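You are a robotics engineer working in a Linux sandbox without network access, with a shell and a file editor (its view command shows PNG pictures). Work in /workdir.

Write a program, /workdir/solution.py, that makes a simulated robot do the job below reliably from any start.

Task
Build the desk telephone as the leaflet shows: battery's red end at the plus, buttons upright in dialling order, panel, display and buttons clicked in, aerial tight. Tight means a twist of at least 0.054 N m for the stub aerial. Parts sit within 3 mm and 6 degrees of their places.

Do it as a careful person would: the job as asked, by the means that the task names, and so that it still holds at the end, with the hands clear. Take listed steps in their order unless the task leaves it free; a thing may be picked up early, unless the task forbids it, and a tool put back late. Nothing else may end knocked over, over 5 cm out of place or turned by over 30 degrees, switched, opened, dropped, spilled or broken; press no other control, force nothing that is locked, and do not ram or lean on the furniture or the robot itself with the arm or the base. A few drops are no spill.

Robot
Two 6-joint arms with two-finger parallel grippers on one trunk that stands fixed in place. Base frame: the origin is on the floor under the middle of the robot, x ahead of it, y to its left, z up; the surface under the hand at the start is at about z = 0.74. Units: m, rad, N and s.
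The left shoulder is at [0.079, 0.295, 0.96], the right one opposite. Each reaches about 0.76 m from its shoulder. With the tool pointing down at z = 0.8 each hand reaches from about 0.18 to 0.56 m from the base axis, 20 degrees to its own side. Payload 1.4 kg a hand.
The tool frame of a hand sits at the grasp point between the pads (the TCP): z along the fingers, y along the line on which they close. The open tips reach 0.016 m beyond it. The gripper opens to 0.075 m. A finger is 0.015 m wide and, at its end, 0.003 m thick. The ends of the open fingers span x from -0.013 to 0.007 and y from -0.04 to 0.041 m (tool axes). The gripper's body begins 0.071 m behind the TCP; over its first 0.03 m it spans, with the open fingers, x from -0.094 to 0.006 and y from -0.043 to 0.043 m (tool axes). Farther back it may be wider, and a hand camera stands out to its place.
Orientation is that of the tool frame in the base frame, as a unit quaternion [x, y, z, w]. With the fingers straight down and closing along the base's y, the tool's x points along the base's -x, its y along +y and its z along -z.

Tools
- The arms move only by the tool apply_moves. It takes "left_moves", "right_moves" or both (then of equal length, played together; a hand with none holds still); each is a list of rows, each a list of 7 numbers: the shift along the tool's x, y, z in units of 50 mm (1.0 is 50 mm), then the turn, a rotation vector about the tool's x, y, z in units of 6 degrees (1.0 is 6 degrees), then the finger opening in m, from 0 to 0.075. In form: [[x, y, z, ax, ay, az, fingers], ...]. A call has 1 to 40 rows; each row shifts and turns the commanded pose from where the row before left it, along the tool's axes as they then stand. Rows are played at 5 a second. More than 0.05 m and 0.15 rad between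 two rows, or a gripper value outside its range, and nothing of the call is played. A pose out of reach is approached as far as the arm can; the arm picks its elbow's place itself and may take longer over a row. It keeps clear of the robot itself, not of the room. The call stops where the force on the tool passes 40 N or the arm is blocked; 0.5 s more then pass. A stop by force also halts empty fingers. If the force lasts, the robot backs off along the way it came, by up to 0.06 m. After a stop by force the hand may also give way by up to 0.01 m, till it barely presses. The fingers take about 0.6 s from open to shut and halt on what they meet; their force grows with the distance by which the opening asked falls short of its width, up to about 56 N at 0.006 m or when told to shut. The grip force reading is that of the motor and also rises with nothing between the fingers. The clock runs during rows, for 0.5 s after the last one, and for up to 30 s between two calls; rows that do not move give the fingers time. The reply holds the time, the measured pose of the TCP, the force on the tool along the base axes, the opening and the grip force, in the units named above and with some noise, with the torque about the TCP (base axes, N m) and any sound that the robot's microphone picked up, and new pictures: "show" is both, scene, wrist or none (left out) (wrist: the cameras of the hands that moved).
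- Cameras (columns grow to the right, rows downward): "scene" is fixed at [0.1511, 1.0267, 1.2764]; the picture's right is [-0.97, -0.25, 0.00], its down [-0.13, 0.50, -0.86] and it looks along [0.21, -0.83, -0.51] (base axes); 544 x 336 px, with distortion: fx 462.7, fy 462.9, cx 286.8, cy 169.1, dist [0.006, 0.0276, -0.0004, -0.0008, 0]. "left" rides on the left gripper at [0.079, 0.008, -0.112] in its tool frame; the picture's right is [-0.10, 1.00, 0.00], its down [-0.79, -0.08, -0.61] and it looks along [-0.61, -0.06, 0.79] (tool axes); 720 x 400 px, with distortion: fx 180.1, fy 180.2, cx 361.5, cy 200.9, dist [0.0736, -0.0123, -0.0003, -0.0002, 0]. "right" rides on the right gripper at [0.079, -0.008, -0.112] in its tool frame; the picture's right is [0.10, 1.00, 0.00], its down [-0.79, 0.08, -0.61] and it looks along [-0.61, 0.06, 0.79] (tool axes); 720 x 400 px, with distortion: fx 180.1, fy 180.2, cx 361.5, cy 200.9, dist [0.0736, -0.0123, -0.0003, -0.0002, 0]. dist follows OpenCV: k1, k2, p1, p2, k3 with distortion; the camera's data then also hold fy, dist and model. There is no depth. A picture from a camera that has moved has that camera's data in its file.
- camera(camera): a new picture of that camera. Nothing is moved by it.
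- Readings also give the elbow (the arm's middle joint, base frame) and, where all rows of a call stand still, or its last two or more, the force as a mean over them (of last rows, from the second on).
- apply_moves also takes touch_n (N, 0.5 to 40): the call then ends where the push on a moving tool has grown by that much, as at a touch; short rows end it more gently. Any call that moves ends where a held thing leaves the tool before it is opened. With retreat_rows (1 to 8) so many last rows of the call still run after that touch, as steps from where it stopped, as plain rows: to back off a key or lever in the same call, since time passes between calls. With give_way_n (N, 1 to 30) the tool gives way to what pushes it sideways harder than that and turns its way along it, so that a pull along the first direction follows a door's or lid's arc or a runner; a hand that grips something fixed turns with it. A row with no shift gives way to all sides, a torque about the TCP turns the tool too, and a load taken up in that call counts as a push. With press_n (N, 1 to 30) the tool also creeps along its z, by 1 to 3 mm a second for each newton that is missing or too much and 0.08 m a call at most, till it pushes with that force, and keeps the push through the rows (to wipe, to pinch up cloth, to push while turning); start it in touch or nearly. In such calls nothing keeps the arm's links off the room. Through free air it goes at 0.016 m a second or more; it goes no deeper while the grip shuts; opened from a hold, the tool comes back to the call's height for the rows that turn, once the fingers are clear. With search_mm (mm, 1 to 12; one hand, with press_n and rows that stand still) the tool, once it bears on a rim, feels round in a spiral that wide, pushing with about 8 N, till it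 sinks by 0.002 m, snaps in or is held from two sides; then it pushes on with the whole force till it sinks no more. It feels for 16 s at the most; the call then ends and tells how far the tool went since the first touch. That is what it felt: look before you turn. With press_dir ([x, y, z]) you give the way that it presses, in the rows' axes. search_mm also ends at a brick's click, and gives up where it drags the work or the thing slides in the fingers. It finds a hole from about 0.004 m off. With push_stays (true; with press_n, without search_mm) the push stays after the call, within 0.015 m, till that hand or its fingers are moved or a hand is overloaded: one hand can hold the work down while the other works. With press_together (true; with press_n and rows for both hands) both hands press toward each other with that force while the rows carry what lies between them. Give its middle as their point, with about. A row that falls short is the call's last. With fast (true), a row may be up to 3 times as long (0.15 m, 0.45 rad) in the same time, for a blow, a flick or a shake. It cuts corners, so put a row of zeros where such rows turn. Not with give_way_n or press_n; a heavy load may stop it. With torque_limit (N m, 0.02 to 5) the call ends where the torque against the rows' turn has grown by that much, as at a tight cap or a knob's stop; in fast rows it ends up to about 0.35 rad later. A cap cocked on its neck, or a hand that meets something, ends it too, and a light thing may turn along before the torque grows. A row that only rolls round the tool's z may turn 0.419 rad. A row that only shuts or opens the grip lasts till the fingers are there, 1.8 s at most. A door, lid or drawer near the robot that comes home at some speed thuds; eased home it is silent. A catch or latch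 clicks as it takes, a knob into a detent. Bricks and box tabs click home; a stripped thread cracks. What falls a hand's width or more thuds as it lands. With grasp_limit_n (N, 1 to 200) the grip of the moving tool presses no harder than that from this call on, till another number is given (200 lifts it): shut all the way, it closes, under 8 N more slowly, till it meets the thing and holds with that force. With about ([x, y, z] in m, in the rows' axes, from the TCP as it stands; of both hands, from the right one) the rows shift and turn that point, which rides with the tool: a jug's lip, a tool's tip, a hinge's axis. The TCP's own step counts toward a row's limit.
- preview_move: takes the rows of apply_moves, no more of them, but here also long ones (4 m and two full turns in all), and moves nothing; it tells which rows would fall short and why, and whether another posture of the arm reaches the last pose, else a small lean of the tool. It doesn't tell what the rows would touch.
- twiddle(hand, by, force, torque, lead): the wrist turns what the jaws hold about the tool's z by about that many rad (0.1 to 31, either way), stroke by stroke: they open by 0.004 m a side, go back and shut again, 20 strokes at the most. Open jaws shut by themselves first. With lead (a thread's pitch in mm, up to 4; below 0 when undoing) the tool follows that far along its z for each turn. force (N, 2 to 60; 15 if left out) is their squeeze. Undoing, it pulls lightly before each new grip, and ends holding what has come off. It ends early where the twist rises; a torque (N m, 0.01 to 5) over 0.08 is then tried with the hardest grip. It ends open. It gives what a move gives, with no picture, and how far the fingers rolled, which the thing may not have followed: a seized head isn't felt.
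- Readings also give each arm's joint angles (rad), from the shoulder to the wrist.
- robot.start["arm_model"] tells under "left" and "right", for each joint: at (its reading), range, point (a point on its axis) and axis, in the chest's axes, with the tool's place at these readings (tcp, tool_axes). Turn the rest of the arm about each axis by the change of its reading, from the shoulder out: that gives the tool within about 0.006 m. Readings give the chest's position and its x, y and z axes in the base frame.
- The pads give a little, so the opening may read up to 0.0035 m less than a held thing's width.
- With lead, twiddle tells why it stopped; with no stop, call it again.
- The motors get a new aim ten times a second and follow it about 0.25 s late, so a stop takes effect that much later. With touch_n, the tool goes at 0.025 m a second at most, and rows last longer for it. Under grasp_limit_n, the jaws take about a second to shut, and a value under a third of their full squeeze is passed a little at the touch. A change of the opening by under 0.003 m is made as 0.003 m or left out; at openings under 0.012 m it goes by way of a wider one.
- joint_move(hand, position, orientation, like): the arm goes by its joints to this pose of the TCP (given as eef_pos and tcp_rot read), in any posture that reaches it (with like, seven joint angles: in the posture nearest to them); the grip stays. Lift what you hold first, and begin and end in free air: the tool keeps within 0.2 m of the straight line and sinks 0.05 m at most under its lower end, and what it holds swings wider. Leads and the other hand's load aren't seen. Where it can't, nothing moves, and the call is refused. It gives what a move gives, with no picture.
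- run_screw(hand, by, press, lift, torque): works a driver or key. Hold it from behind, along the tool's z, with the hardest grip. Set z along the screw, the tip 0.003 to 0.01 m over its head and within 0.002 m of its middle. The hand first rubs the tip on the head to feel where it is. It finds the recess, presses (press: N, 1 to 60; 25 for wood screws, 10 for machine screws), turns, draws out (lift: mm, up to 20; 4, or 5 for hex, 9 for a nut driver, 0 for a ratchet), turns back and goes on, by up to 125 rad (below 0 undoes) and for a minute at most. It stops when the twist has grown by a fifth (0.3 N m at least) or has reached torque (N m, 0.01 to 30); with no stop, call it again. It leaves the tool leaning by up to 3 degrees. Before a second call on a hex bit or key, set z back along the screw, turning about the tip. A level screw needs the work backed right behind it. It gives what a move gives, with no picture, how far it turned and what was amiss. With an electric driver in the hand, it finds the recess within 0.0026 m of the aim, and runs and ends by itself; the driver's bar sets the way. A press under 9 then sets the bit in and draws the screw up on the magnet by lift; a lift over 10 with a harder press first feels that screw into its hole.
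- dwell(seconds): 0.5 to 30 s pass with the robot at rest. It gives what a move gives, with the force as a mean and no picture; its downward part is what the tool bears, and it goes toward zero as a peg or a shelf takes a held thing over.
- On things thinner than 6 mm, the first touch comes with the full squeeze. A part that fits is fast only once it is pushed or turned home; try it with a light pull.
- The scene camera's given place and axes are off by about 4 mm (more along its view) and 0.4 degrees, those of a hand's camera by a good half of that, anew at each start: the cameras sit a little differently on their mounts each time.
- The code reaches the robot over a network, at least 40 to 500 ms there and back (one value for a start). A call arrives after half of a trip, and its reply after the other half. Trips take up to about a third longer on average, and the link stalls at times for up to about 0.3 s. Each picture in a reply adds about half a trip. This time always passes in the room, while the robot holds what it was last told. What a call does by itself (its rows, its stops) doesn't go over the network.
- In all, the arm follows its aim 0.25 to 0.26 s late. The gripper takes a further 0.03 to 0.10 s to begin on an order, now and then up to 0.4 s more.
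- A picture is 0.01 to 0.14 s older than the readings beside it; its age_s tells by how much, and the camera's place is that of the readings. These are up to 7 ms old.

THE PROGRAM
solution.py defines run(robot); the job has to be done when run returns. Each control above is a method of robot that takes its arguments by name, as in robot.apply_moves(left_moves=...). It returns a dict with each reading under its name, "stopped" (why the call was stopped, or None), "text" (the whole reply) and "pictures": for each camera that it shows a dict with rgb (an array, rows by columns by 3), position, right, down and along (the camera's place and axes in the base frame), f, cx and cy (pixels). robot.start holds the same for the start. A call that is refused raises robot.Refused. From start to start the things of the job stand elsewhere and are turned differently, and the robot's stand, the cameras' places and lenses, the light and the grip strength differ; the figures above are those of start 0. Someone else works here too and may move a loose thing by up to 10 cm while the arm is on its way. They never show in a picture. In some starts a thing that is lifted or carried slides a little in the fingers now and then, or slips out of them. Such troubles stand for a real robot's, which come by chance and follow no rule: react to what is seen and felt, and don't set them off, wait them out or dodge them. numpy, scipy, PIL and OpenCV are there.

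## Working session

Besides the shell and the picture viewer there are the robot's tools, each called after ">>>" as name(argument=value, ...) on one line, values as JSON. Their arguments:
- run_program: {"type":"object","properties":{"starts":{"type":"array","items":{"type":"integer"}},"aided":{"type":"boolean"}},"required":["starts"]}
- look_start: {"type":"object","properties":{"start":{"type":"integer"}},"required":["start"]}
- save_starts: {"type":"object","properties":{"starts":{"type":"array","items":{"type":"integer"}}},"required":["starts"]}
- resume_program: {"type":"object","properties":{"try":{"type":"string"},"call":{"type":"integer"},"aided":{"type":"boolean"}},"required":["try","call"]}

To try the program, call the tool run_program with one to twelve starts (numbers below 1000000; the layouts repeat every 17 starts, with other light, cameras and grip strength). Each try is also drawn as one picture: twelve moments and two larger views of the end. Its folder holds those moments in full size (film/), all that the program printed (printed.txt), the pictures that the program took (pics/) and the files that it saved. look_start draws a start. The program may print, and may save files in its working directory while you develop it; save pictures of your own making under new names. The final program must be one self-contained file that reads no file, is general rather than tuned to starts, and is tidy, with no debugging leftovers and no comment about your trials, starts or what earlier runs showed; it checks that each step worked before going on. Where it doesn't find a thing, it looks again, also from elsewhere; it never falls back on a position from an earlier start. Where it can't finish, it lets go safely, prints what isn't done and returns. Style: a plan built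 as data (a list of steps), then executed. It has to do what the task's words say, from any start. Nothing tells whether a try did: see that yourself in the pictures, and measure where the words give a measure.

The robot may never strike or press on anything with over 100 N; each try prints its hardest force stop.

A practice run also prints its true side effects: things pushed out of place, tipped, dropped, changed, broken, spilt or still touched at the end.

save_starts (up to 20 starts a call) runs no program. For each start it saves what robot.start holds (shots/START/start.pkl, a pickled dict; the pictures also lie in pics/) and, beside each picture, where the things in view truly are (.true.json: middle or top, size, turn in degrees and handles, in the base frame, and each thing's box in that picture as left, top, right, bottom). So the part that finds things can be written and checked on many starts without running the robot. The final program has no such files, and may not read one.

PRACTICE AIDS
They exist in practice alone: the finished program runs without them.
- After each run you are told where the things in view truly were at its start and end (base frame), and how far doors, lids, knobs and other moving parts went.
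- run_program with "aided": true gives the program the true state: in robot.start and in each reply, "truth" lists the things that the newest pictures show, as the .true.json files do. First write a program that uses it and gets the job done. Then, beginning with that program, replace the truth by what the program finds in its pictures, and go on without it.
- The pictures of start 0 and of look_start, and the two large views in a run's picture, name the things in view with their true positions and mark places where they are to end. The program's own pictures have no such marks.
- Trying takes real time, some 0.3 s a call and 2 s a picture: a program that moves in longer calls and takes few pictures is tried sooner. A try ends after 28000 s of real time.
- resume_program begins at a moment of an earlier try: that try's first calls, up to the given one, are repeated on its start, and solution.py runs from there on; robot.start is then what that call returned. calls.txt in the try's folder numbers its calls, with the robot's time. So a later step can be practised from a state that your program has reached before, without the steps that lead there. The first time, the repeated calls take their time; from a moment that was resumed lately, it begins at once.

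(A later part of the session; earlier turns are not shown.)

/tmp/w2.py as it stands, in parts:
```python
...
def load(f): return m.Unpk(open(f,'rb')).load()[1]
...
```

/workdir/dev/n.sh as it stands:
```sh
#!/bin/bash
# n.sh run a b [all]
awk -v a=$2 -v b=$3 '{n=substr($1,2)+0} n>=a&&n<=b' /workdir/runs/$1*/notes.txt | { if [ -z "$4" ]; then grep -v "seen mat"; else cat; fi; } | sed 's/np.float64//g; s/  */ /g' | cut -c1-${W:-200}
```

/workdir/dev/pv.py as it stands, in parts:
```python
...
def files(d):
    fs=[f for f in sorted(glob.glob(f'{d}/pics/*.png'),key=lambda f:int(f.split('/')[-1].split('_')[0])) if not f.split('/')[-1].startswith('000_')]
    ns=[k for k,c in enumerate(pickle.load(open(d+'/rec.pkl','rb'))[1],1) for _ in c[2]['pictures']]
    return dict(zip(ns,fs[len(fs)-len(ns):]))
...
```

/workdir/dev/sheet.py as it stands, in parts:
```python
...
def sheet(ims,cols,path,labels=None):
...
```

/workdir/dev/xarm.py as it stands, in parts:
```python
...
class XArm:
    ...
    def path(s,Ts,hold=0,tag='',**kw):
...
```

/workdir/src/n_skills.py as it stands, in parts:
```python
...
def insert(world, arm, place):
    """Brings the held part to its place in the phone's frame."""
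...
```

```bash
cd /workdir; a=$(grep "SLIPPED speaker" runs/046_start23/notes.txt | sed 's/#//; s/ .*//'); W=260 dev/n.sh 046_start23 $((a-3)) 175 | head -50; python - <<'E'
import pickle,numpy as np
s,L=pickle.load(open('/workdir/runs/046_start23/rec.pkl','rb'))
print(np.array(s['arm_model']['left']['range']).T)
for k in range(160,168):
    n,kw,r=L[k]; print(k+1,list(kw),[len(v) for v in kw.values() if isinstance(v,list)],r['left_eef_pos'],r['left_joint angles'],[key for key in r if 'reach' in key],r['stopped'])
E
```

```text
#66 SLIPPED speaker [0.32 0.17 0.82] 0.0 
#66 TROUBLE fit the speaker dropped for a test
#74 Finder 0.39/0.28 0.12/0.17 0.11/0.22 0.09/0.16
#74 HeapFinder 0.48/0.34 0.43/0.00 0.41/0.00 0.40/0.19
#78 Finder 0.35/0.23 0.12/0.18 0.08/0.21 0.08/0.21
#78 HeapFinder 0.48/0.34 0.39/0.30 0.38/0.32 0.36/0.27
#86 Finder 0.28/0.19 0.08/0.17 0.07/0.18 0.06/0.15
#86 HeapFinder 0.47/0.35 0.44/0.29 0.33/0.33 0.33/0.26
#94 Finder 0.22/0.19 0.09/0.13 0.07/0.13 0.06/0.14
#94 HeapFinder 0.46/0.35 0.41/0.27 0.30/0.22 0.29/0.26
#123 Finder 0.21/0.27 0.20/0.24 0.20/0.25 0.19/0.21
#123 HeapFinder 0.47/0.17 0.47/0.38 0.41/0.26 0.40/0.23
#127 Finder 0.26/0.25 0.21/0.23 0.21/0.21 0.21/0.21
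#127 HeapFinder 0.47/0.35 0.47/0.25 0.41/0.26 0.40/0.23
#136 Finder 0.26/0.23 0.16/0.13 0.15/0.15 0.15/0.28
#136 HeapFinder 0.47/0.34 0.41/0.24 0.40/0.26 0.40/0.28
#146 Finder 0.26/0.23 0.15/0.17 0.15/0.28 0.15/0.20
#146 HeapFinder 0.47/0.34 0.41/0.26 0.41/0.25 0.38/0.22
#146 TROUBLE fit the speaker can't find the speaker
#152 Finder 0.34/0.28 0.14/0.17 0.13/0.16 0.11/0.16
#152 HeapFinder 0.52/0.33 0.45/0.26 0.43/0.00 0.36/0.27
#156 Finder 0.30/0.22 0.14/0.17 0.11/0.16 0.10/0.18
#156 HeapFinder 0.53/0.34 0.44/0.26 0.35/0.24 0.33/0.22
#164 Finder 0.24/0.20 0.10/0.15 0.06/0.18
#164 HeapFinder 0.50/0.33 0.42/0.27 0.31/0.24 0.29/0.21
#167 SHORT [ -5.9 -11.4 1.3 -0.6 -2. 7.7] 
#167 TROUBLE fit the speaker the left arm was held up: out of reach
#168 SHORT [-13.3 17.5 6.8 13.4 19.8 -52. ] 
#168 TROUBLE fit the speaker the left arm was held up: out of reach
#169 SHORT [-13.1 17.9 7.4 13.3 19.6 -51.8] 
#169 TROUBLE fit the speaker the left arm was held up: out of reach
#170 SHORT [-13.3 18. 7.1 13.3 19.6 -51.8] 
#170 TROUBLE fit the speaker the left arm was held up: out of reach
#171 SHORT [-13.3 18. 7.2 13.3 19.7 -51.8] 
#171 TROUBLE fit the speaker the left arm was held up: out of reach
#172 SHORT [-13.4 18. 7.1 13.3 19.7 -51.8] 
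#172 TROUBLE fit the speaker the left arm was held up: out of reach
#173 SHORT [-13.5 18.1 6.9 13.3 19.7 -51.8] 
#173 TROUBLE fit the speaker the left arm was held up: out of reach
#174 SHORT [-13.6 18. 7. 13.3 19.7 -51.8] 
#174 TROUBLE fit the speaker the left arm was held up: out of reach
#175 SHORT [-13.7 17.8 6.9 13.3 19.7 -51.8] 
#175 TROUBLE fit the speaker the left arm was held up: out of reach
#175 STEP take the hands clear
[[-2.58309 -1.53589  0.       0.03491 -1.53589  0.03491 -2.05949]
 [ 3.01942  2.05949  0.       3.05433  1.53589  3.10669  2.05949]]
161 ['left_moves'] [16] [0.2364, 0.2091, 0.866] [0.25, -0.251, 0.0, 2.513, 0.871, 1.56, 1.801] [] None
162 ['left_moves', 'show'] [1] [0.2364, 0.2091, 0.866] [0.25, -0.251, 0.0, 2.513, 0.871, 1.56, 1.801] [] None
163 ['left_moves'] [33] [0.3177, 0.2658, 0.8656] [0.293, 0.012, 0.0, 2.285, 0.845, 1.564, -1.798] [] None
164 ['left_moves', 'show'] [1] [0.3178, 0.2658, 0.8656] [0.293, 0.012, 0.0, 2.285, 0.845, 1.564, -1.798] [] None
165 ['left_moves'] [16] [0.2897, 0.3046, 0.858] [-0.086, -0.237, 0.0, 2.543, 0.483, 1.335, -0.583] [] None
166 ['left_moves', 'show'] [1] [0.2902, 0.3046, 0.858] [-0.086, -0.237, 0.0, 2.543, 0.482, 1.335, -0.583] [] None
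167 ['left_moves'] [7] [0.2589, 0.2544, 0.8586] [0.239, -0.379, 0.0, 2.634, 0.483, 1.611, 0.091] ['left hand out of reach, approached as far as the arm can'] None
168 ['left_moves'] [11] [0.259, 0.2544, 0.8586] [0.239, -0.379, 0.0, 2.634, 0.483, 1.614, 0.098] ['left hand out of reach, approached as far as the arm can'] None
```

```bash
cd /workdir; python - <<'E'
import pickle,numpy as np,re,sys,cv2
sys.path.insert(0,'dev'); from pv import files; from sheet import sheet
ims=[];lab=[]
for run,name,key in (('046_start20','display','display'),('046_start23','speaker','speaker'),('046_start29','handset','handset')):
    d='runs/'+run; n=[int(l.split()[0][1:]) for l in open(d+'/notes.txt') if 'SLIPPED '+name in l][0]
    s,L=pickle.load(open(d+'/rec.pkl','rb')); F=files(d); c=[]
    for k in sorted(F):
        if n<k<n+60:
            for t in L[k-1][2].get('truth') or []:
                if key in t['name']:
                    b=t.get('box') or list(t.get('boxes',{}).values())[0]
                    c.append((-(b[2]-b[0])*(b[3]-b[1]),k,b))
    print(run,n,sorted(c)[:3],t if not c else '')
    for _,k,b in sorted(c)[:3]:
        im=cv2.imread(F[k])[...,::-1]; w=int(max(b[2]-b[0],b[3]-b[1])*1.6)+20
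        ims.append(cv2.resize(cv2.getRectSubPix(im.copy(),(w,w),((b[0]+b[2])/2,(b[1]+b[3])/2))[::-1,::-1],(380,380),interpolation=cv2.INTER_CUBIC)); lab.append(run[-2:]+' %d'%k)
sheet(ims,3,'/tmp/a.png',lab)
E
```

```text
Traceback (most recent call last):
  File "<stdin>", line 11, in <module>
IndexError: list index out of range
```

```bash
cd /workdir; ls; ls src dev; wc -l src/*.py; ls -d tries/* 2>/dev/null | tail -20
```

```text
__pycache__
dev
old
pics
runs
shots
solution.py
src
start0
tools_truth.py
dev:
ba.py
ba0.py
calls.py
data.py
ex1.py
ex10.py
ex11.py
ex12.py
ex2.py
ex3.py
ex4.py
ex5.py
ex6.py
ex7.py
ex8.py
ex9.py
exlib.py
g_collect.py
g_collect8.py
g_make.py
grips.py
harness.py
held_collect.py
ins.py
kin0.py
known0.py
lib0.py
load.py
mk.sh
models.py
n.sh
pv.py
r_collect.py
r_eval.py
replay.py
resume.sh
save.sh
sheet.py
snap.py
state.py
t_drift.py
t_drift2.py
t_eight.py
t_false.py
t_find.py
t_fing.py
t_fing2.py
t_hand.py
t_heap.py
t_held.py
t_held2.py
t_held3.py
t_held4.py
t_lag.py
t_lag2.py
t_look.py
t_over.py
t_ph.py
t_plan.py
t_rails.py
t_read.py
t_sup.py
t_why.py
t_why2.py
t_why3.py
track.py
tw_lib.py
tw_lib2.py
v5.py
vis0.py
widths.py
x_aer.py
x_drop.py
x_slip.py
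xarm.py

src:
a_geo.py
b_shape.py
c_chain.py
d_view.py
e_hand.py
f_calib.py
g_parts.py
h_arm.py
i_room.py
j_world.py
k_find.py
ka_read.py
l_route.py
m_look.py
n_skills.py
o_plan.py
    96 src/a_geo.py
   129 src/b_shape.py
    75 src/c_chain.py
   260 src/d_view.py
    53 src/e_hand.py
   100 src/f_calib.py
   251 src/g_parts.py
   217 src/h_arm.py
    53 src/i_room.py
   249 src/j_world.py
   208 src/k_find.py
   141 src/ka_read.py
   155 src/l_route.py
   201 src/m_look.py
   330 src/n_skills.py
    88 src/o_plan.py
  2606 total
```

```bash
cd /workdir; cat src/c_chain.py src/h_arm.py src/j_world.py
```

```text
# ---------------------------------------------------------------- the arm's kinematics

JOINTS = [0, 1, 3, 4, 5, 6]


def turns_about(axis, point, angles):
    """The poses that turn by each of the angles about a line."""
    K = np.cross(np.eye(3), axis)
    angles = np.asarray(angles)[..., None, None]
    T = np.zeros(angles.shape[:-2] + (4, 4))
    T[..., :3, :3] = np.eye(3) + np.sin(angles) * K + (1 - np.cos(angles)) * (K @ K)
    T[..., :3, 3] = point - T[..., :3, :3] @ point
    T[..., 3, 3] = 1
    return T


class Chain:
    """A swivel, three parallel hinges and a wrist of two joints, laid out at the posture `home`."""

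    home = np.array([0, 0, 0, 0, np.pi / 2, 0])

    def __init__(self, model, chest):
        self.low, self.high = self.range = np.array(model["range"])[JOINTS].T
        points = apply(chest, np.array(model["point"])[JOINTS])
        axes = unit(np.array(model["axis"])[JOINTS] @ chest[:3, :3].T)
        tool = chest @ pose(model["tcp"], Rotation.from_matrix(np.array(model["tool_axes"]).T).as_matrix())
        for j, change in enumerate(self.home - np.array(model["at"])[JOINTS]):
            T = turns_about(axes[j], points[j], change)
            points[j:], axes[j:], tool = apply(T, points[j:]), axes[j:] @ T[:3, :3].T, T @ tool
        self.points, self.axes, self.tool = points, axes, tool
        self.wrist = points[5] + axes[5] * (axes[5] @ (points[4] - points[5]))

    def narrow(self, offsets):
        """Takes in that the joints truly stand so far (rad) beyond their readings, and so meet their stops earlier."""
        self.low, self.high = self.range - [np.minimum(offsets, 0), np.maximum(offsets, 0)]

    def links(self, q):
        """How each link has moved from home, for one posture or many."""
        frames = [np.eye(4)]
        for j in range(6):
            frames.append(frames[-1] @ turns_about(self.axes[j], self.points[j], q[..., j] - self.home[j]))
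        return frames

    def forward(self, q):
        return self.links(q)[-1] @ self.tool

    def solve(self, T):
        """Joint angles for tool poses, and how far (rad) they are from the nearest limit: below 0 out of reach."""
        def planar(v):
            return v[..., 0] + 1j * v[..., 2]

        moved = T @ inverse(self.tool)
        wrist = moved[..., :3, :3] @ self.wrist + moved[..., :3, 3] - self.points[0]
        azimuth = np.arctan2(wrist[..., 1], wrist[..., 0])
        turn = turns_about(UP, np.zeros(3), -azimuth)[..., :3, :3] @ moved[..., :3, :3]
        pointing = turn @ self.axes[5]
        side = np.cross(self.axes[4], self.axes[5])
        lean = np.angle(planar(self.axes[5]) / planar(pointing))
        shoulder, elbow, hinge = planar(self.points[1:4])
        upper, fore = elbow - shoulder, hinge - elbow
        span = (np.hypot(wrist[..., 0], wrist[..., 1]) + 1j * wrist[..., 2] + planar(self.points[0]) - shoulder
                - (planar(self.wrist) - hinge) * np.exp(-1j * lean))
        cosine = (abs(span) ** 2 - abs(upper) ** 2 - abs(fore) ** 2) / (2 * abs(upper) * abs(fore))
        bend = np.arccos(np.clip(cosine, -1, 1))
        q3 = np.angle(fore / upper) + bend
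        q2 = np.angle((upper + fore * np.exp(-1j * q3)) / span)
        across = np.einsum("...ji,...j->...i", turn, turns_about(self.axes[1], np.zeros(3), lean)[..., :3, :3]
                           @ self.axes[4])
        q = np.stack([azimuth * self.axes[0, 2], q2, q3, wrap(lean - q2 - q3, 2 * np.pi),
                      np.pi / 2 + np.arcsin(np.clip(pointing[..., 1] * side[1], -1, 1)),
                      np.arctan2(across @ side, across @ self.axes[4])], axis=-1)
        room = np.minimum(q - self.low, self.high - q).min(-1)
        return q, np.minimum(room, np.where(cosine < 1, 0.5 * bend - 0.15, -0.15 - (cosine - 1)))


# ---------------------------------------------------------------- moving an arm

RESTS = {"left": flat_pose(0.24, 0.45, 1.0, 30) @ spin("y", 180), "right": shift(0.25, -0.31, 1.0) @ spin("y", 180)}
SWAYS = [(3, 0), (-3, 0), (0, 3), (0, -3), (4, -3), (4, 3), (-4, 3), (-4, -3)]  # mm along the tool's x and y


class Trouble(Exception):
    """A step did not go as it should."""


class Halted(Trouble):
    """A move was stopped on its way."""


class Sounds(list):
    """The words for what has been heard since a part was last taken up."""

    @property
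    def clicked(self):
        return self.count("snap") + self.count("click") > self.count("pop")


def tool_reading(reply, side):
    return pose(reply[side + "_eef_pos"], Rotation.from_quat(reply[side + "_tcp_rot"]).as_matrix())


class Arm:
    """One arm. `T` is where its tool truly is; `read` and `aim` are its measured and its commanded pose.

    The part that is `held` by its `grip` lies at `hold` in the tool's frame, where pictures show it with `clearness`.
    """

    def __init__(self, robot, side, sounds):
        start = robot.start
        self.robot, self.side, self.sounds = robot, side, sounds
        self.chain = Chain(start["arm_model"][side], pose(start["chest position"], np.array(start["chest axes"]).T))
        self.calibration = Calibration(self.chain)
        self.take(start)
        self.aim, self.opening = self.read, OPEN
        self.mount = inverse(self.read) @ View(start["pictures"][side]).T
        self.held = self.hold = self.grip = self.clearness = None
        self.mat_tone = np.log([90, 120, 155])

    def take(self, reply):
        self.reply = reply
        self.read = tool_reading(reply, self.side)
        self.sounds += re.findall("[a-z]+", reply.get("heard") or "")
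        self.width = reply[self.side + "_width"]
        self.push = reply.get(self.side + "_mean force", reply[self.side + "_force"])[2]

    @property
    def T(self):
        return self.calibration.truth(self.read)[0]

    @property
    def holding(self):
        return self.held is not None and self.width > max(self.held.kind.widths[self.grip] - 0.006, 0.0012)

    def own_view(self, view):
        """A picture of this hand's camera in the tool's frame, where only the gripper hides anything."""
        own = view.from_hand(self.mount)
        own.blockers = [Body(gripper(round(self.width / MM)), np.eye(4))]
        return own

    def fit_held(self, view, hold, doubt=None):
        """The hold that fits a picture, given how far it may be off about the pinch, and the picture's support."""
        pinch = lever(shift(z=TIP / 2), hold)
        body = Body(self.held.shape, hold, None if doubt is None else pinch @ doubt @ pinch.T)
        support = adjust([self.own_view(view)], [body], (1,) if doubt is None else (3, 2, 1.5, 1, 1))[0][0]
        return body.T, support

    def watch_held(self, view, slides=range(13)):
        """Keeps the known hold unless the picture clearly shows that the part has slid or pivoted between the jaws.

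        It may have slid down by one of the `slides` (mm). It pivots only under its weight, unless it may have been
        pushed up. Returns whether the part shows at all.
        """
        own, shape, before = self.own_view(view), self.held.shape, self.fit_held(view, self.hold)[1]
        downward = np.r_[-self.T[2, :3] * [1, 0, 1], 0, 0, 0] * MM
        doubt = spread(0.3, [0.4, 2, 0.4]) + 4 * np.outer(downward, downward)
        hold, after = self.fit_held(view, self.hold, doubt)
        if slides and after < 0.75 * self.clearness:
            options, shown = [], len(own.seen(Body(shape, self.hold)))
            for pitch in np.arange(-20, 21) * 2:
                body = Body(shape, shift(z=TIP / 2) @ spin("y", pitch) @ shift(z=-TIP / 2) @ self.hold)
                sinking = (body.middle - apply(self.hold, shape.middle)) @ downward[:3] / MM
                if min(slides) < 0 or sinking >= 0.008 * abs(pitch) * DEG:
                    scores, amount = agreement([own], body, np.outer(slides, downward), 12)
                    options += [(score / amount, 0.006 * abs(pitch) + 0.01 * abs(slide),
                                 nudge(body.T, slide * downward)) for score, slide in zip(scores, slides)]
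            merit = after + 0.1
            for _, oddness, guess in sorted(options, key=lambda option: option[1] - option[0])[:4]:
                other, support = self.fit_held(view, guess, doubt + spread([0.7, 0, 0.7], 0))
                support *= min(1.0, len(own.seen(Body(shape, other))) / max(1, shown))
                if support - oddness > merit:
                    hold, after, merit = other, support, support - oddness
        moved = own.project(apply(hold, shape.points)) - own.project(apply(self.hold, shape.points))
        note('      held %.2f -> %.2f' % (before, after), mmdeg(gap(hold, self.hold)), '%.2f' % ((after - before) * np.sqrt(2 * np.mean(moved ** 2))))  #D
        if after > before + 0.1 and (after - before) * np.sqrt(2 * np.mean(moved ** 2)) > 0.4:
            self.hold = hold
        return max(before, after) > min(0.3, 0.5 * self.clearness)

    def command(self, aims, rest=0, **options):
        """Leads the commanded pose through the aims, in straight lines, and stays for `rest` rows."""
        rows = []
        for aim in aims:
            start, change = self.aim, gap(aim, self.aim)
            count = int(max(1, np.ceil(np.linalg.norm(change[:3]) / 0.047), np.ceil(np.linalg.norm(change[3:]) / 0.14)))
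            for k in range(count):
                step = inverse(self.aim) @ nudge(start, change * (k + 1) / count)
                along, about = step[:3, 3].round(4), rotvec(step).round(4)
                rows.append([*(along / 0.05).tolist(), *(about / (6 * DEG)).tolist(), self.opening])
                self.aim = self.aim @ pose(along, rotation(about))
        rows += [[0, 0, 0, 0, 0, 0, self.opening]] * rest
        for first in range(0, len(rows), 40):
            self.take(self.robot.apply_moves(**{self.side + "_moves": rows[first:first + 40]}, **options))
            if self.reply["stopped"] or any("out of reach" in key for key in self.reply):
                note('   SHORT', mmdeg(gap(self.aim, self.read)), extra(self.reply))  #D
                far, self.aim = apart(self.aim, self.read, 25, 7), self.read
                if self.reply["stopped"] or far or first + 40 < len(rows):
                    raise Halted(f"the {self.side} arm was held up: {self.reply['stopped'] or 'out of reach'}")
            if self.held and not self.holding:
                raise Trouble(f"the {self.held.name} has left the fingers")

    def mend_aim(self):
        """In free air: allows for rows that the robot has cut short, which leaves its aim about where the tool is."""
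        if apart(self.aim, self.read, 11, 3.5):
            note('   MEND', mmdeg(gap(self.aim, self.read)))  #D
            self.aim = self.read

    def set_fingers(self, opening, rest=3):
        self.opening = float(np.clip(opening, 0, OPEN))
        self.command([], rest)

    def step(self, T, rise=0.0, rest=2):
        """Moves the aim by what lies between the tool and a true pose nearby.

        With `rise` it comes down from that far above, so that the joints' friction acts alike every time.
        """
        target = self.calibration.reading(T)
        if self.chain.solve(target)[1] < -0.12:
            raise Trouble(f"the {self.side} arm can't reach there")
        aim = nudge(self.aim, gap(target, self.read))
        if np.linalg.norm(gap(aim, target)[:3]) > 0.022:
            raise Trouble(f"something is in the {self.side} hand's way")
        self.command([shift(z=rise * share) @ aim for share in ((1, 1, 0.75, 0.5, 0.25, 0) if rise else (0,))], rest)

    def within_reach(self, T):
        """T, or where the arm has no room for that, T with the tool leaning a little to or from the shoulder."""
        sideways = unit(np.cross(UP, T[:3, 3] - self.chain.points[0]))
        poses = np.array([nudge(T, np.r_[0, 0, 0, lean * DEG * sideways])
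                          for lean in (0, -2, 2, -4, 4, -7, 7, -11, 11)])
        return poses[np.minimum(self.calibration.postures(poses)[1], 0.03).argmax()]

    def lift(self, height):
        goal = self.calibration.reading(self.within_reach(shift(z=height) @ self.T))
        try:
            self.command([goal])
        except Halted:
            if self.held or "left the tool" not in str(self.reply["stopped"]):
                raise
            self.command([goal])

    def error(self, T, point):
        """By how much a point of the tool has still to move to be where it is at T."""
        return apply(T, point) - apply(self.T, point)

    def settle(self, T, within=1.0, turn=1.0, point=(0, 0, TIP), tries=6):
        """Corrects till a point of the tool is `within` so many mm of where it is at T, and the tool within `turn`
        degrees. Returns whether it got there."""
        for attempt in range(tries + 1):
            error = self.error(T, point)
            askew = np.linalg.norm(gap(T, self.T)[3:]) > turn * DEG and attempt < tries / 2
            if not askew and np.linalg.norm(error * [1, 1, 0.5]) < within * MM * (1 + 0.1 * attempt):
                return True
            if attempt < tries:
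                sideways = unit(np.cross(UP, self.T[:3, 3] - self.chain.points[0]))
                held_back = (error - sideways * (sideways @ error)) * (0.4 if np.linalg.norm(error) < 0.004 else 0)
                self.step(shift(*-held_back) @ (T if askew else shift(*error) @ self.T), 0.008)
                if self.push > 12:
                    raise Trouble(f"the {self.side} hand came down on something")
        return False

    def press(self, force):
        """Pushes down in steps, up to that force or till something clicks."""
        start, depth = self.aim, 0.0
        downward = gap(self.calibration.reading(shift(z=-0.01) @ self.T), self.read) / 0.01
        while not self.sounds.clicked and self.push < force - 1 and depth < 0.035:
            depth += np.clip((force - self.push) / 3000, 0.0015, 0.004)
            self.command([nudge(start, downward * depth)], 3)
            note('      press %.1f' % (depth / MM), self.reply.get(self.side + '_mean force'), (self.T[:3, 3] / MM).round(1), extra(self.reply))  #D

    def feel(self, seat, is_in):
        """Bears on what the held part has met, and sways toward its seat and then to one side after another, till
        its offset from the seat says that it `is_in`."""
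        def offset():
            return (self.T @ self.hold - seat)[:3, 3]

        self.press(8)
        homeward, swayed = -offset() * [1, 1, 0], np.zeros(3)
        sways = apply(spin("z", yaw_of(self.T)), np.c_[SWAYS, np.zeros(len(SWAYS))] * MM)
        for sway in (unit(homeward) * min(np.linalg.norm(homeward) + 0.003, 0.006), *sways):
            if self.sounds.clicked or is_in(offset()):
                break
            self.command([shift(*sway - swayed + (self.push - 7) / 2500 * UP) @ self.aim], 2)
            note('      sway', sway / MM, self.reply.get(self.side + '_mean force'), (offset() / MM).round(1), extra(self.reply))  #D
            swayed = sway
            self.press(7)
        if swayed.any():
            self.command([shift(*-swayed / 2) @ self.aim], 2)

    def ease(self):
        """Takes back most of a push, but never so much that the hand pulls."""
        if self.push > 5:
            self.command([nudge(self.read, gap(self.aim, self.read) * 4 / self.push)], 2)


# ---------------------------------------------------------------- what is where

BORNE_OUT = 0.38  # the share of a thing's edges that a picture shows at the least where the thing truly is


def blueness(view):
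    return view.blue * 300


def laid_flat(shape, T):
    """T set down on the mat, on the side that is nearest to being the lowest."""
    axis = np.argmax(abs(T[2, :3]))
    upward = T[:3, axis] * np.sign(T[2, axis])
    if shape is AERIAL.shape and axis < 2:
        upward = unit(UP - T[2, 2] * T[:3, 2]) - np.tan(2.5 * DEG) * T[:3, 2]
    turn = rotation(unit(np.cross(upward, UP)) * angle_between(upward, UP) * DEG) @ T[:3, :3]
    middle = apply(T, shape.middle)
    return pose(np.r_[(middle - turn @ shape.middle)[:2], MAT_TOP - (shape.hull @ turn[2]).min()], turn)


class World:
    """The mat, the parts and the arms, all in a frame that is tied to the mat."""

    def __init__(self, robot):
        self.robot, self.sounds = robot, Sounds()
        self.arms = {side: Arm(robot, side, self.sounds) for side in ("left", "right")}
        self.parts = all_parts()
        self.phone = self.parts["base"]
        self.mat = Body(MAT, shift(0.48, 0.03, MAT_TOP))
        self.fixtures = []
        self.daring = 0  # by how many steps the margins for grips are cut

    def find_mat(self, arm, picture, read):
        """Finds the mat in a hand's picture from high above."""
        view = View(picture)
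        view.blocked = gripper_mask(view, read, arm.width)
        self.mat.T = shift(*-overlap(view, self.mat, spread([120, 120, 1], 0.1))[:2]) @ self.mat.T
        for _ in range(2):
            self.mat.T = shift(*(view.T - self.locate(arm, picture, read, False).T)[:2, 3]) @ self.mat.T

    def find_fingers(self, arm, views):
        """Learns how the hand's camera sits on the gripper, from pictures of the open fingers."""
        views = [view.from_hand(arm.mount) for view in views]
        trials = [Body(gripper(round(OPEN / MM)), shift(*guess * MM), spread(3, 0.25))
                  for guess in grid(*[(-4, 0, 4)] * 3)]
        supports = [adjust(views, [trial], (4, 3, 2, 1.5, 1), believed={trial: np.eye(4)})[0][0] for trial in trials]
        fingers = trials[np.argmax(supports)]
        arm.mount = inverse(fingers.T) @ arm.mount
        arm.calibration.move_tool(fingers.T)

    def lying(self, but=()):
        """The parts that are known to lie on the table."""
        held = [arm.held for arm in self.arms.values()]
        return [part for part in self.parts.values()
                if part.T is not None and not part.fitted and part not in held and part not in but]

    def other(self, arm):
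        return self.arms["left" if arm.side == "right" else "right"]

    def join(self, part):
        """Lets a part that is home count as one with the phone."""
        part.T, part.fitted = self.phone.T @ part.seat, True
        self.phone.shape = self.phone.shape.joined(part.shape, part.seat)
        self.sounds.clear()
        if part.kind is PANEL:
            self.phone.kind = CASED

    def missing(self):
        return [part for part in self.parts.values() if part.T is None]

    def relief(self, arm, but=()):
        """What stands in an arm's way while the other one is at rest, and wherever a lost part may be."""
        columns = [apply(RESTS[self.other(arm).side], hand_points(75)[1] * 1.3) + UP] if arm else []
        for part in self.missing():
            if part.last_seen is not None:
                outline = circle(*part.last_seen[:2], 0.11 + part.shape.radius)
                floor = np.clip(part.last_seen[2] - part.shape.middle[2], MAT_TOP, MAT_TOP + 0.04)
                columns.append(np.c_[outline, np.full(len(outline), floor + max(0.02, part.shape.high[2]))])
        return Relief(self.mat, self.lying(but) + self.fixtures, columns)

    def locate(self, arm, picture, read, learn=True):
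        """Works out from the mat and the parts where a hand's picture was taken, and lets the arm learn from that."""
        view = View(picture)
        view.source = arm, picture, read
        tool, doubt = arm.calibration.truth(read)
        expected = view.T = tool @ arm.mount
        A = lever(tool, view.T)
        view.blocked = gripper_mask(view, tool, arm.width)
        view.blockers = self.lying() + ([Body(arm.held.shape, tool @ arm.hold)] if arm.held else [])
        view.doubt = 4 * A @ doubt @ A.T + spread(2, 0.3)
        if np.trace(doubt[3:, 3:]) > (0.5 * DEG) ** 2:
            view.T = nudge(view.T, overlap(view, self.mat, view.doubt / 2))
        adjust([view], [self.mat], (4, 3, 2), blueness, {view: expected})
        adjust([view], [self.mat], (2, 1.5, 1, 1), believed={view: expected})
        view.mat_tone = arm.mat_tone = self.mat_tone(view, arm.mat_tone)
        phone = self.sight_parts(view, expected)
        fitted = view.T
        if learn:
            information = np.linalg.inv(view.sure) - np.linalg.inv(view.doubt)
            unbiased = nudge(view.T, np.linalg.solve(information + np.linalg.inv(spread(100, 20)),
                                                     np.linalg.solve(view.doubt, gap(view.T, expected))))
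            arm.calibration.learn(read, unbiased @ inverse(arm.mount), A.T @ information @ A)
            view.T = arm.calibration.truth(read)[0] @ arm.mount
        if phone:
            self.phone.T, self.phone.leeway = view.T @ inverse(fitted) @ phone.T, phone.sure
        view.doubt = None
        return view

    def locate_anew(self, sources):
        """Locates earlier pictures once more, from the beginning and with the parts that are now known."""
        for arm in self.arms.values():
            arm.calibration = Calibration(arm.chain)
        return [self.locate(*source) for source in sources]

    def mat_tone(self, view, before):
        """The colour that the mat has in a picture, or the one that it had `before` if little of it shows."""
        points = apply(self.mat.T, grid(np.arange(-0.16, 0.17, 0.01), np.arange(-0.42, 0.43, 0.01), [0]))
        points = points[view.shows(points)]
        points = points[np.argsort(np.linalg.norm(points - view.T[:3, 3], axis=1))[:1200]][None]
        if points.shape[1] < 20:
            return before
        blue = view.sample(points, view.blue)[0]
        return np.median(view.sample(points, view.tones)[0, blue >= 0.6 * np.percentile(blue, 90)], axis=0)

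    def sight_parts(self, view, expected):
        """Fits a picture to the mat and the parts nearby at once, and notes in `view.support` how well it bears out
        those that it shows. Returns the phone as seen, or None if that doesn't show."""
        marks = {part: Body(part.shape, part.T, part.leeway) for part in self.lying()
                 if np.linalg.norm(part.middle - view.T[:3, 3]) < 0.27 + part.shape.radius
                 and (part is not self.phone or angle_between(view.T[:3, 3] - part.middle, UP) < 78)}
        trial, phone = copy.copy(view), marks.get(self.phone)
        trial.blockers = [marks.get(body, body) for body in view.blockers]
        if phone:
            planar = np.diag([1.0, 1, 0, 0, 0, 1])
            phone.T = laid_flat(phone.shape, phone.T)
            phone.doubt = planar @ phone.doubt @ planar + spread(0.3, [0.15, 0.15, 0.1])
        believed = {trial: expected, **{body: body.T for body in marks.values()}}
        shifts = grid(np.arange(-3, 4), np.arange(-8, 9), [0], [0], [0], [0]) * MM
        scores = -(shifts @ np.linalg.inv(view.sure + spread(1.5, 5)) * shifts).sum(1)
        scores += sum(agreement([trial], body, shifts, 8)[0] for body in marks.values() if body is not phone)
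        trial.T = nudge(trial.T, -shifts[scores.argmax()])
        if phone:
            change, gain, amount = snap([trial], phone, 7)
            A = lever(view.T, phone.T)
            likely = change @ np.linalg.solve(phone.doubt + A @ view.sure @ A.T, change) < 12
            if amount > 60 and gain > 0.03 and (likely or gain * amount > 25):
                phone.T = nudge(phone.T, change)
                phone.doubt = phone.doubt + spread([5, 5, 0], [0, 0, 3]) * (not likely)
        supports, amounts = adjust([trial], [*marks.values(), self.mat], (2, 2, 1.5, 1, 1), believed=believed)
        view.support = {part: support for part, support, amount in zip(marks, supports, amounts)
                        if amount > (60 if part is self.phone else 16)}
        note('      seen mat %.2f' % supports[-1], (shifts[scores.argmax()][:2] / MM), 'cam', mmdeg(gap(trial.T, expected)), ' '.join('%s:%d' % (p.name.split()[-1][:4], 100 * v) for p, v in view.support.items()), phone and mmdeg(gap(phone.T, believed[phone]))[[0, 1, 5]])  #D
        view.T, view.sure = trial.T, trial.sure
        return phone if view.support.get(self.phone, 0) > BORNE_OUT else None

    def look(self, arm, free=True):
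        """Takes and locates a picture, reads the buttons in it and notes which parts it does not bear out.

        Only a hand that is `free` of anything fixed learns from it.
        """
        for rest in (1, 3, 3):
            before = arm.read
            arm.command([], rest, show="wrist")
            if not apart(arm.read, before, 3, 1.5):
                break
        if free:
            arm.mend_aim()
        view = self.locate(arm, arm.reply["pictures"][arm.side], arm.read, free)
        for part, support in view.support.items():
            part.misses = 0 if support > BORNE_OUT else part.misses + 1
            if part.kind is BUTTON and support > BORNE_OUT and part.margins[1] < 3 * CERTAIN:
                read_button(view, part)
        return view

    def resting(self, part):
        """The ways in which a part may rest about where it is believed: on other things, on the mat, aslant on the
        mat's edge or beside it. Also returns by how much (mm) their heights are in doubt."""
        if part.perched:
            return [part.T], 1.5
        shape, T = part.shape, shift(z=part.raised) @ laid_flat(part.shape, part.T)
        middle = apply(T, shape.middle) - self.mat.T[:3, 3]
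        beyond = abs(middle[:2]) - MAT.high[:2]
        outward = np.eye(3)[beyond.argmax()] * np.sign(middle)
        reaches = (apply(T, shape.hull) - self.mat.T[:3, 3]) @ outward - MAT.high[beyond.argmax()]
        if beyond.max() < -0.008 or reaches.max() < 0.003:
            return [T], 0.4
        edge = self.mat.T[:3, 3] + middle * [1, 1, 0] - outward * beyond.max()
        slant = np.cross(UP, outward) * np.arcsin(min(0.5, MAT_THICKNESS / reaches.max()))
        aslant = pose(edge, rotation(slant)) @ shift(*-edge) @ T
        aslant = shift(*(apply(T, shape.middle) - apply(aslant, shape.middle))[:2]) @ aslant
        ways = [(T, beyond.max() < 0.004), (aslant, reaches.min() < 0),
                (shift(z=-MAT_THICKNESS) @ T, reaches.min() > -0.004)]
        return [way for way, possible in ways if possible], 2.0

    def refit(self, part, views, reach=6, as_before=False):
        """Fits a lying part to the pictures, near where it is believed and, if `as_before`, resting as it did.
        Returns how well they bear it out."""
        ways, give = ([part.T], 0.4) if as_before else self.resting(part)
        radius, fits = part.shape.radius / MM, []
        for part.T in ways:
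            part.T = nudge(part.T, snap(views, part, reach + 3 * (give > 1.5))[0])
            A = lever(pose(part.middle), part.T)
            part.doubt = A @ spread([4, 4, give], [60 * give / radius, 60 * give / radius, 200 / radius]) @ A.T
            fits.append((adjust(views, [part], (2, 2, 1.5, 1, 1))[0][0], part.T))
        (support, part.T), part.doubt = max(fits, key=lambda fit: fit[0]), None
        part.trust(1)
        return support

    def travel(self, arm, goal):
        """Takes the hand, with what it holds, over everything else to a pose in free air."""
        arm.mend_aim()
        relief, start, routes = self.relief(arm), arm.T, []
        outward = unit((start[:3, 3] + goal[:3, 3] - 2 * arm.chain.points[0]) * [1, 1, 0])
        load = apply(arm.hold, arm.held.shape.points[::4]) if arm.held else None
        lowest = min(start[2, 3], goal[2, 3])
        detours = itertools.product((0, 0.03, 0.08), (0, 0.015, 0.03, 0.05, 0.08, 0.12, 0.17))
        for inward, rise in sorted(detours, key=sum):
            tops = [shift(*-inward * outward[:2], max(0, lowest + rise - T[2, 3])) @ T for T in (start, goal)]
            corners = np.array([start, *map(arm.within_reach, tops), goal])
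            q, room = arm.calibration.postures(corners)
            if room[1:3].min() < -0.02 or room[3] < -0.1 or inward and corners[1:3, 0, 3].min() < 0.24:
                continue
            legs = [np.linspace(a, b, 2 + int(abs(b - a).max() / 0.04)) for a, b in zip(q, q[1:])]
            tools = arm.calibration.model(legs[1], False)
            free = relief.clearance(arm, tools, legs[1], max(arm.opening, arm.width), False).min()
            if arm.held:
                free = min(free, relief.over("coarse", tools, load).min())
            routes.append((max(free, -0.2), legs))
            if free > 0.012:
                break
        if not routes:
            raise Trouble(f"the {arm.side} arm can't get there")
        aims = []
        for leg in max(routes, key=lambda route: route[0])[1]:
            if abs(leg[-1] - leg[0]).max() > 0.003:
                aims += spaced(arm.chain.forward(leg)) + [arm.chain.forward(leg[-1])]
        arm.command(aims + [arm.calibration.reading(goal)])


def spaced(poses):
    """Some of a close sequence of poses, the last among them, about a row apart."""
    lengths = np.cumsum([0] + [max(np.linalg.norm(step[:3]) / 0.04, np.linalg.norm(step[3:]) / 0.12)
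                               for step in map(gap, poses[1:], poses)])
    marks = np.linspace(0, lengths[-1], 2 + int(lengths[-1]))[1:]
    index = np.clip(np.searchsorted(lengths, marks), 1, len(poses) - 1)
    return [nudge(poses[k], gap(poses[k], poses[k - 1]) * (mark - lengths[k]) / (lengths[k] - lengths[k - 1]))
            for mark, k in zip(marks, index)]
```

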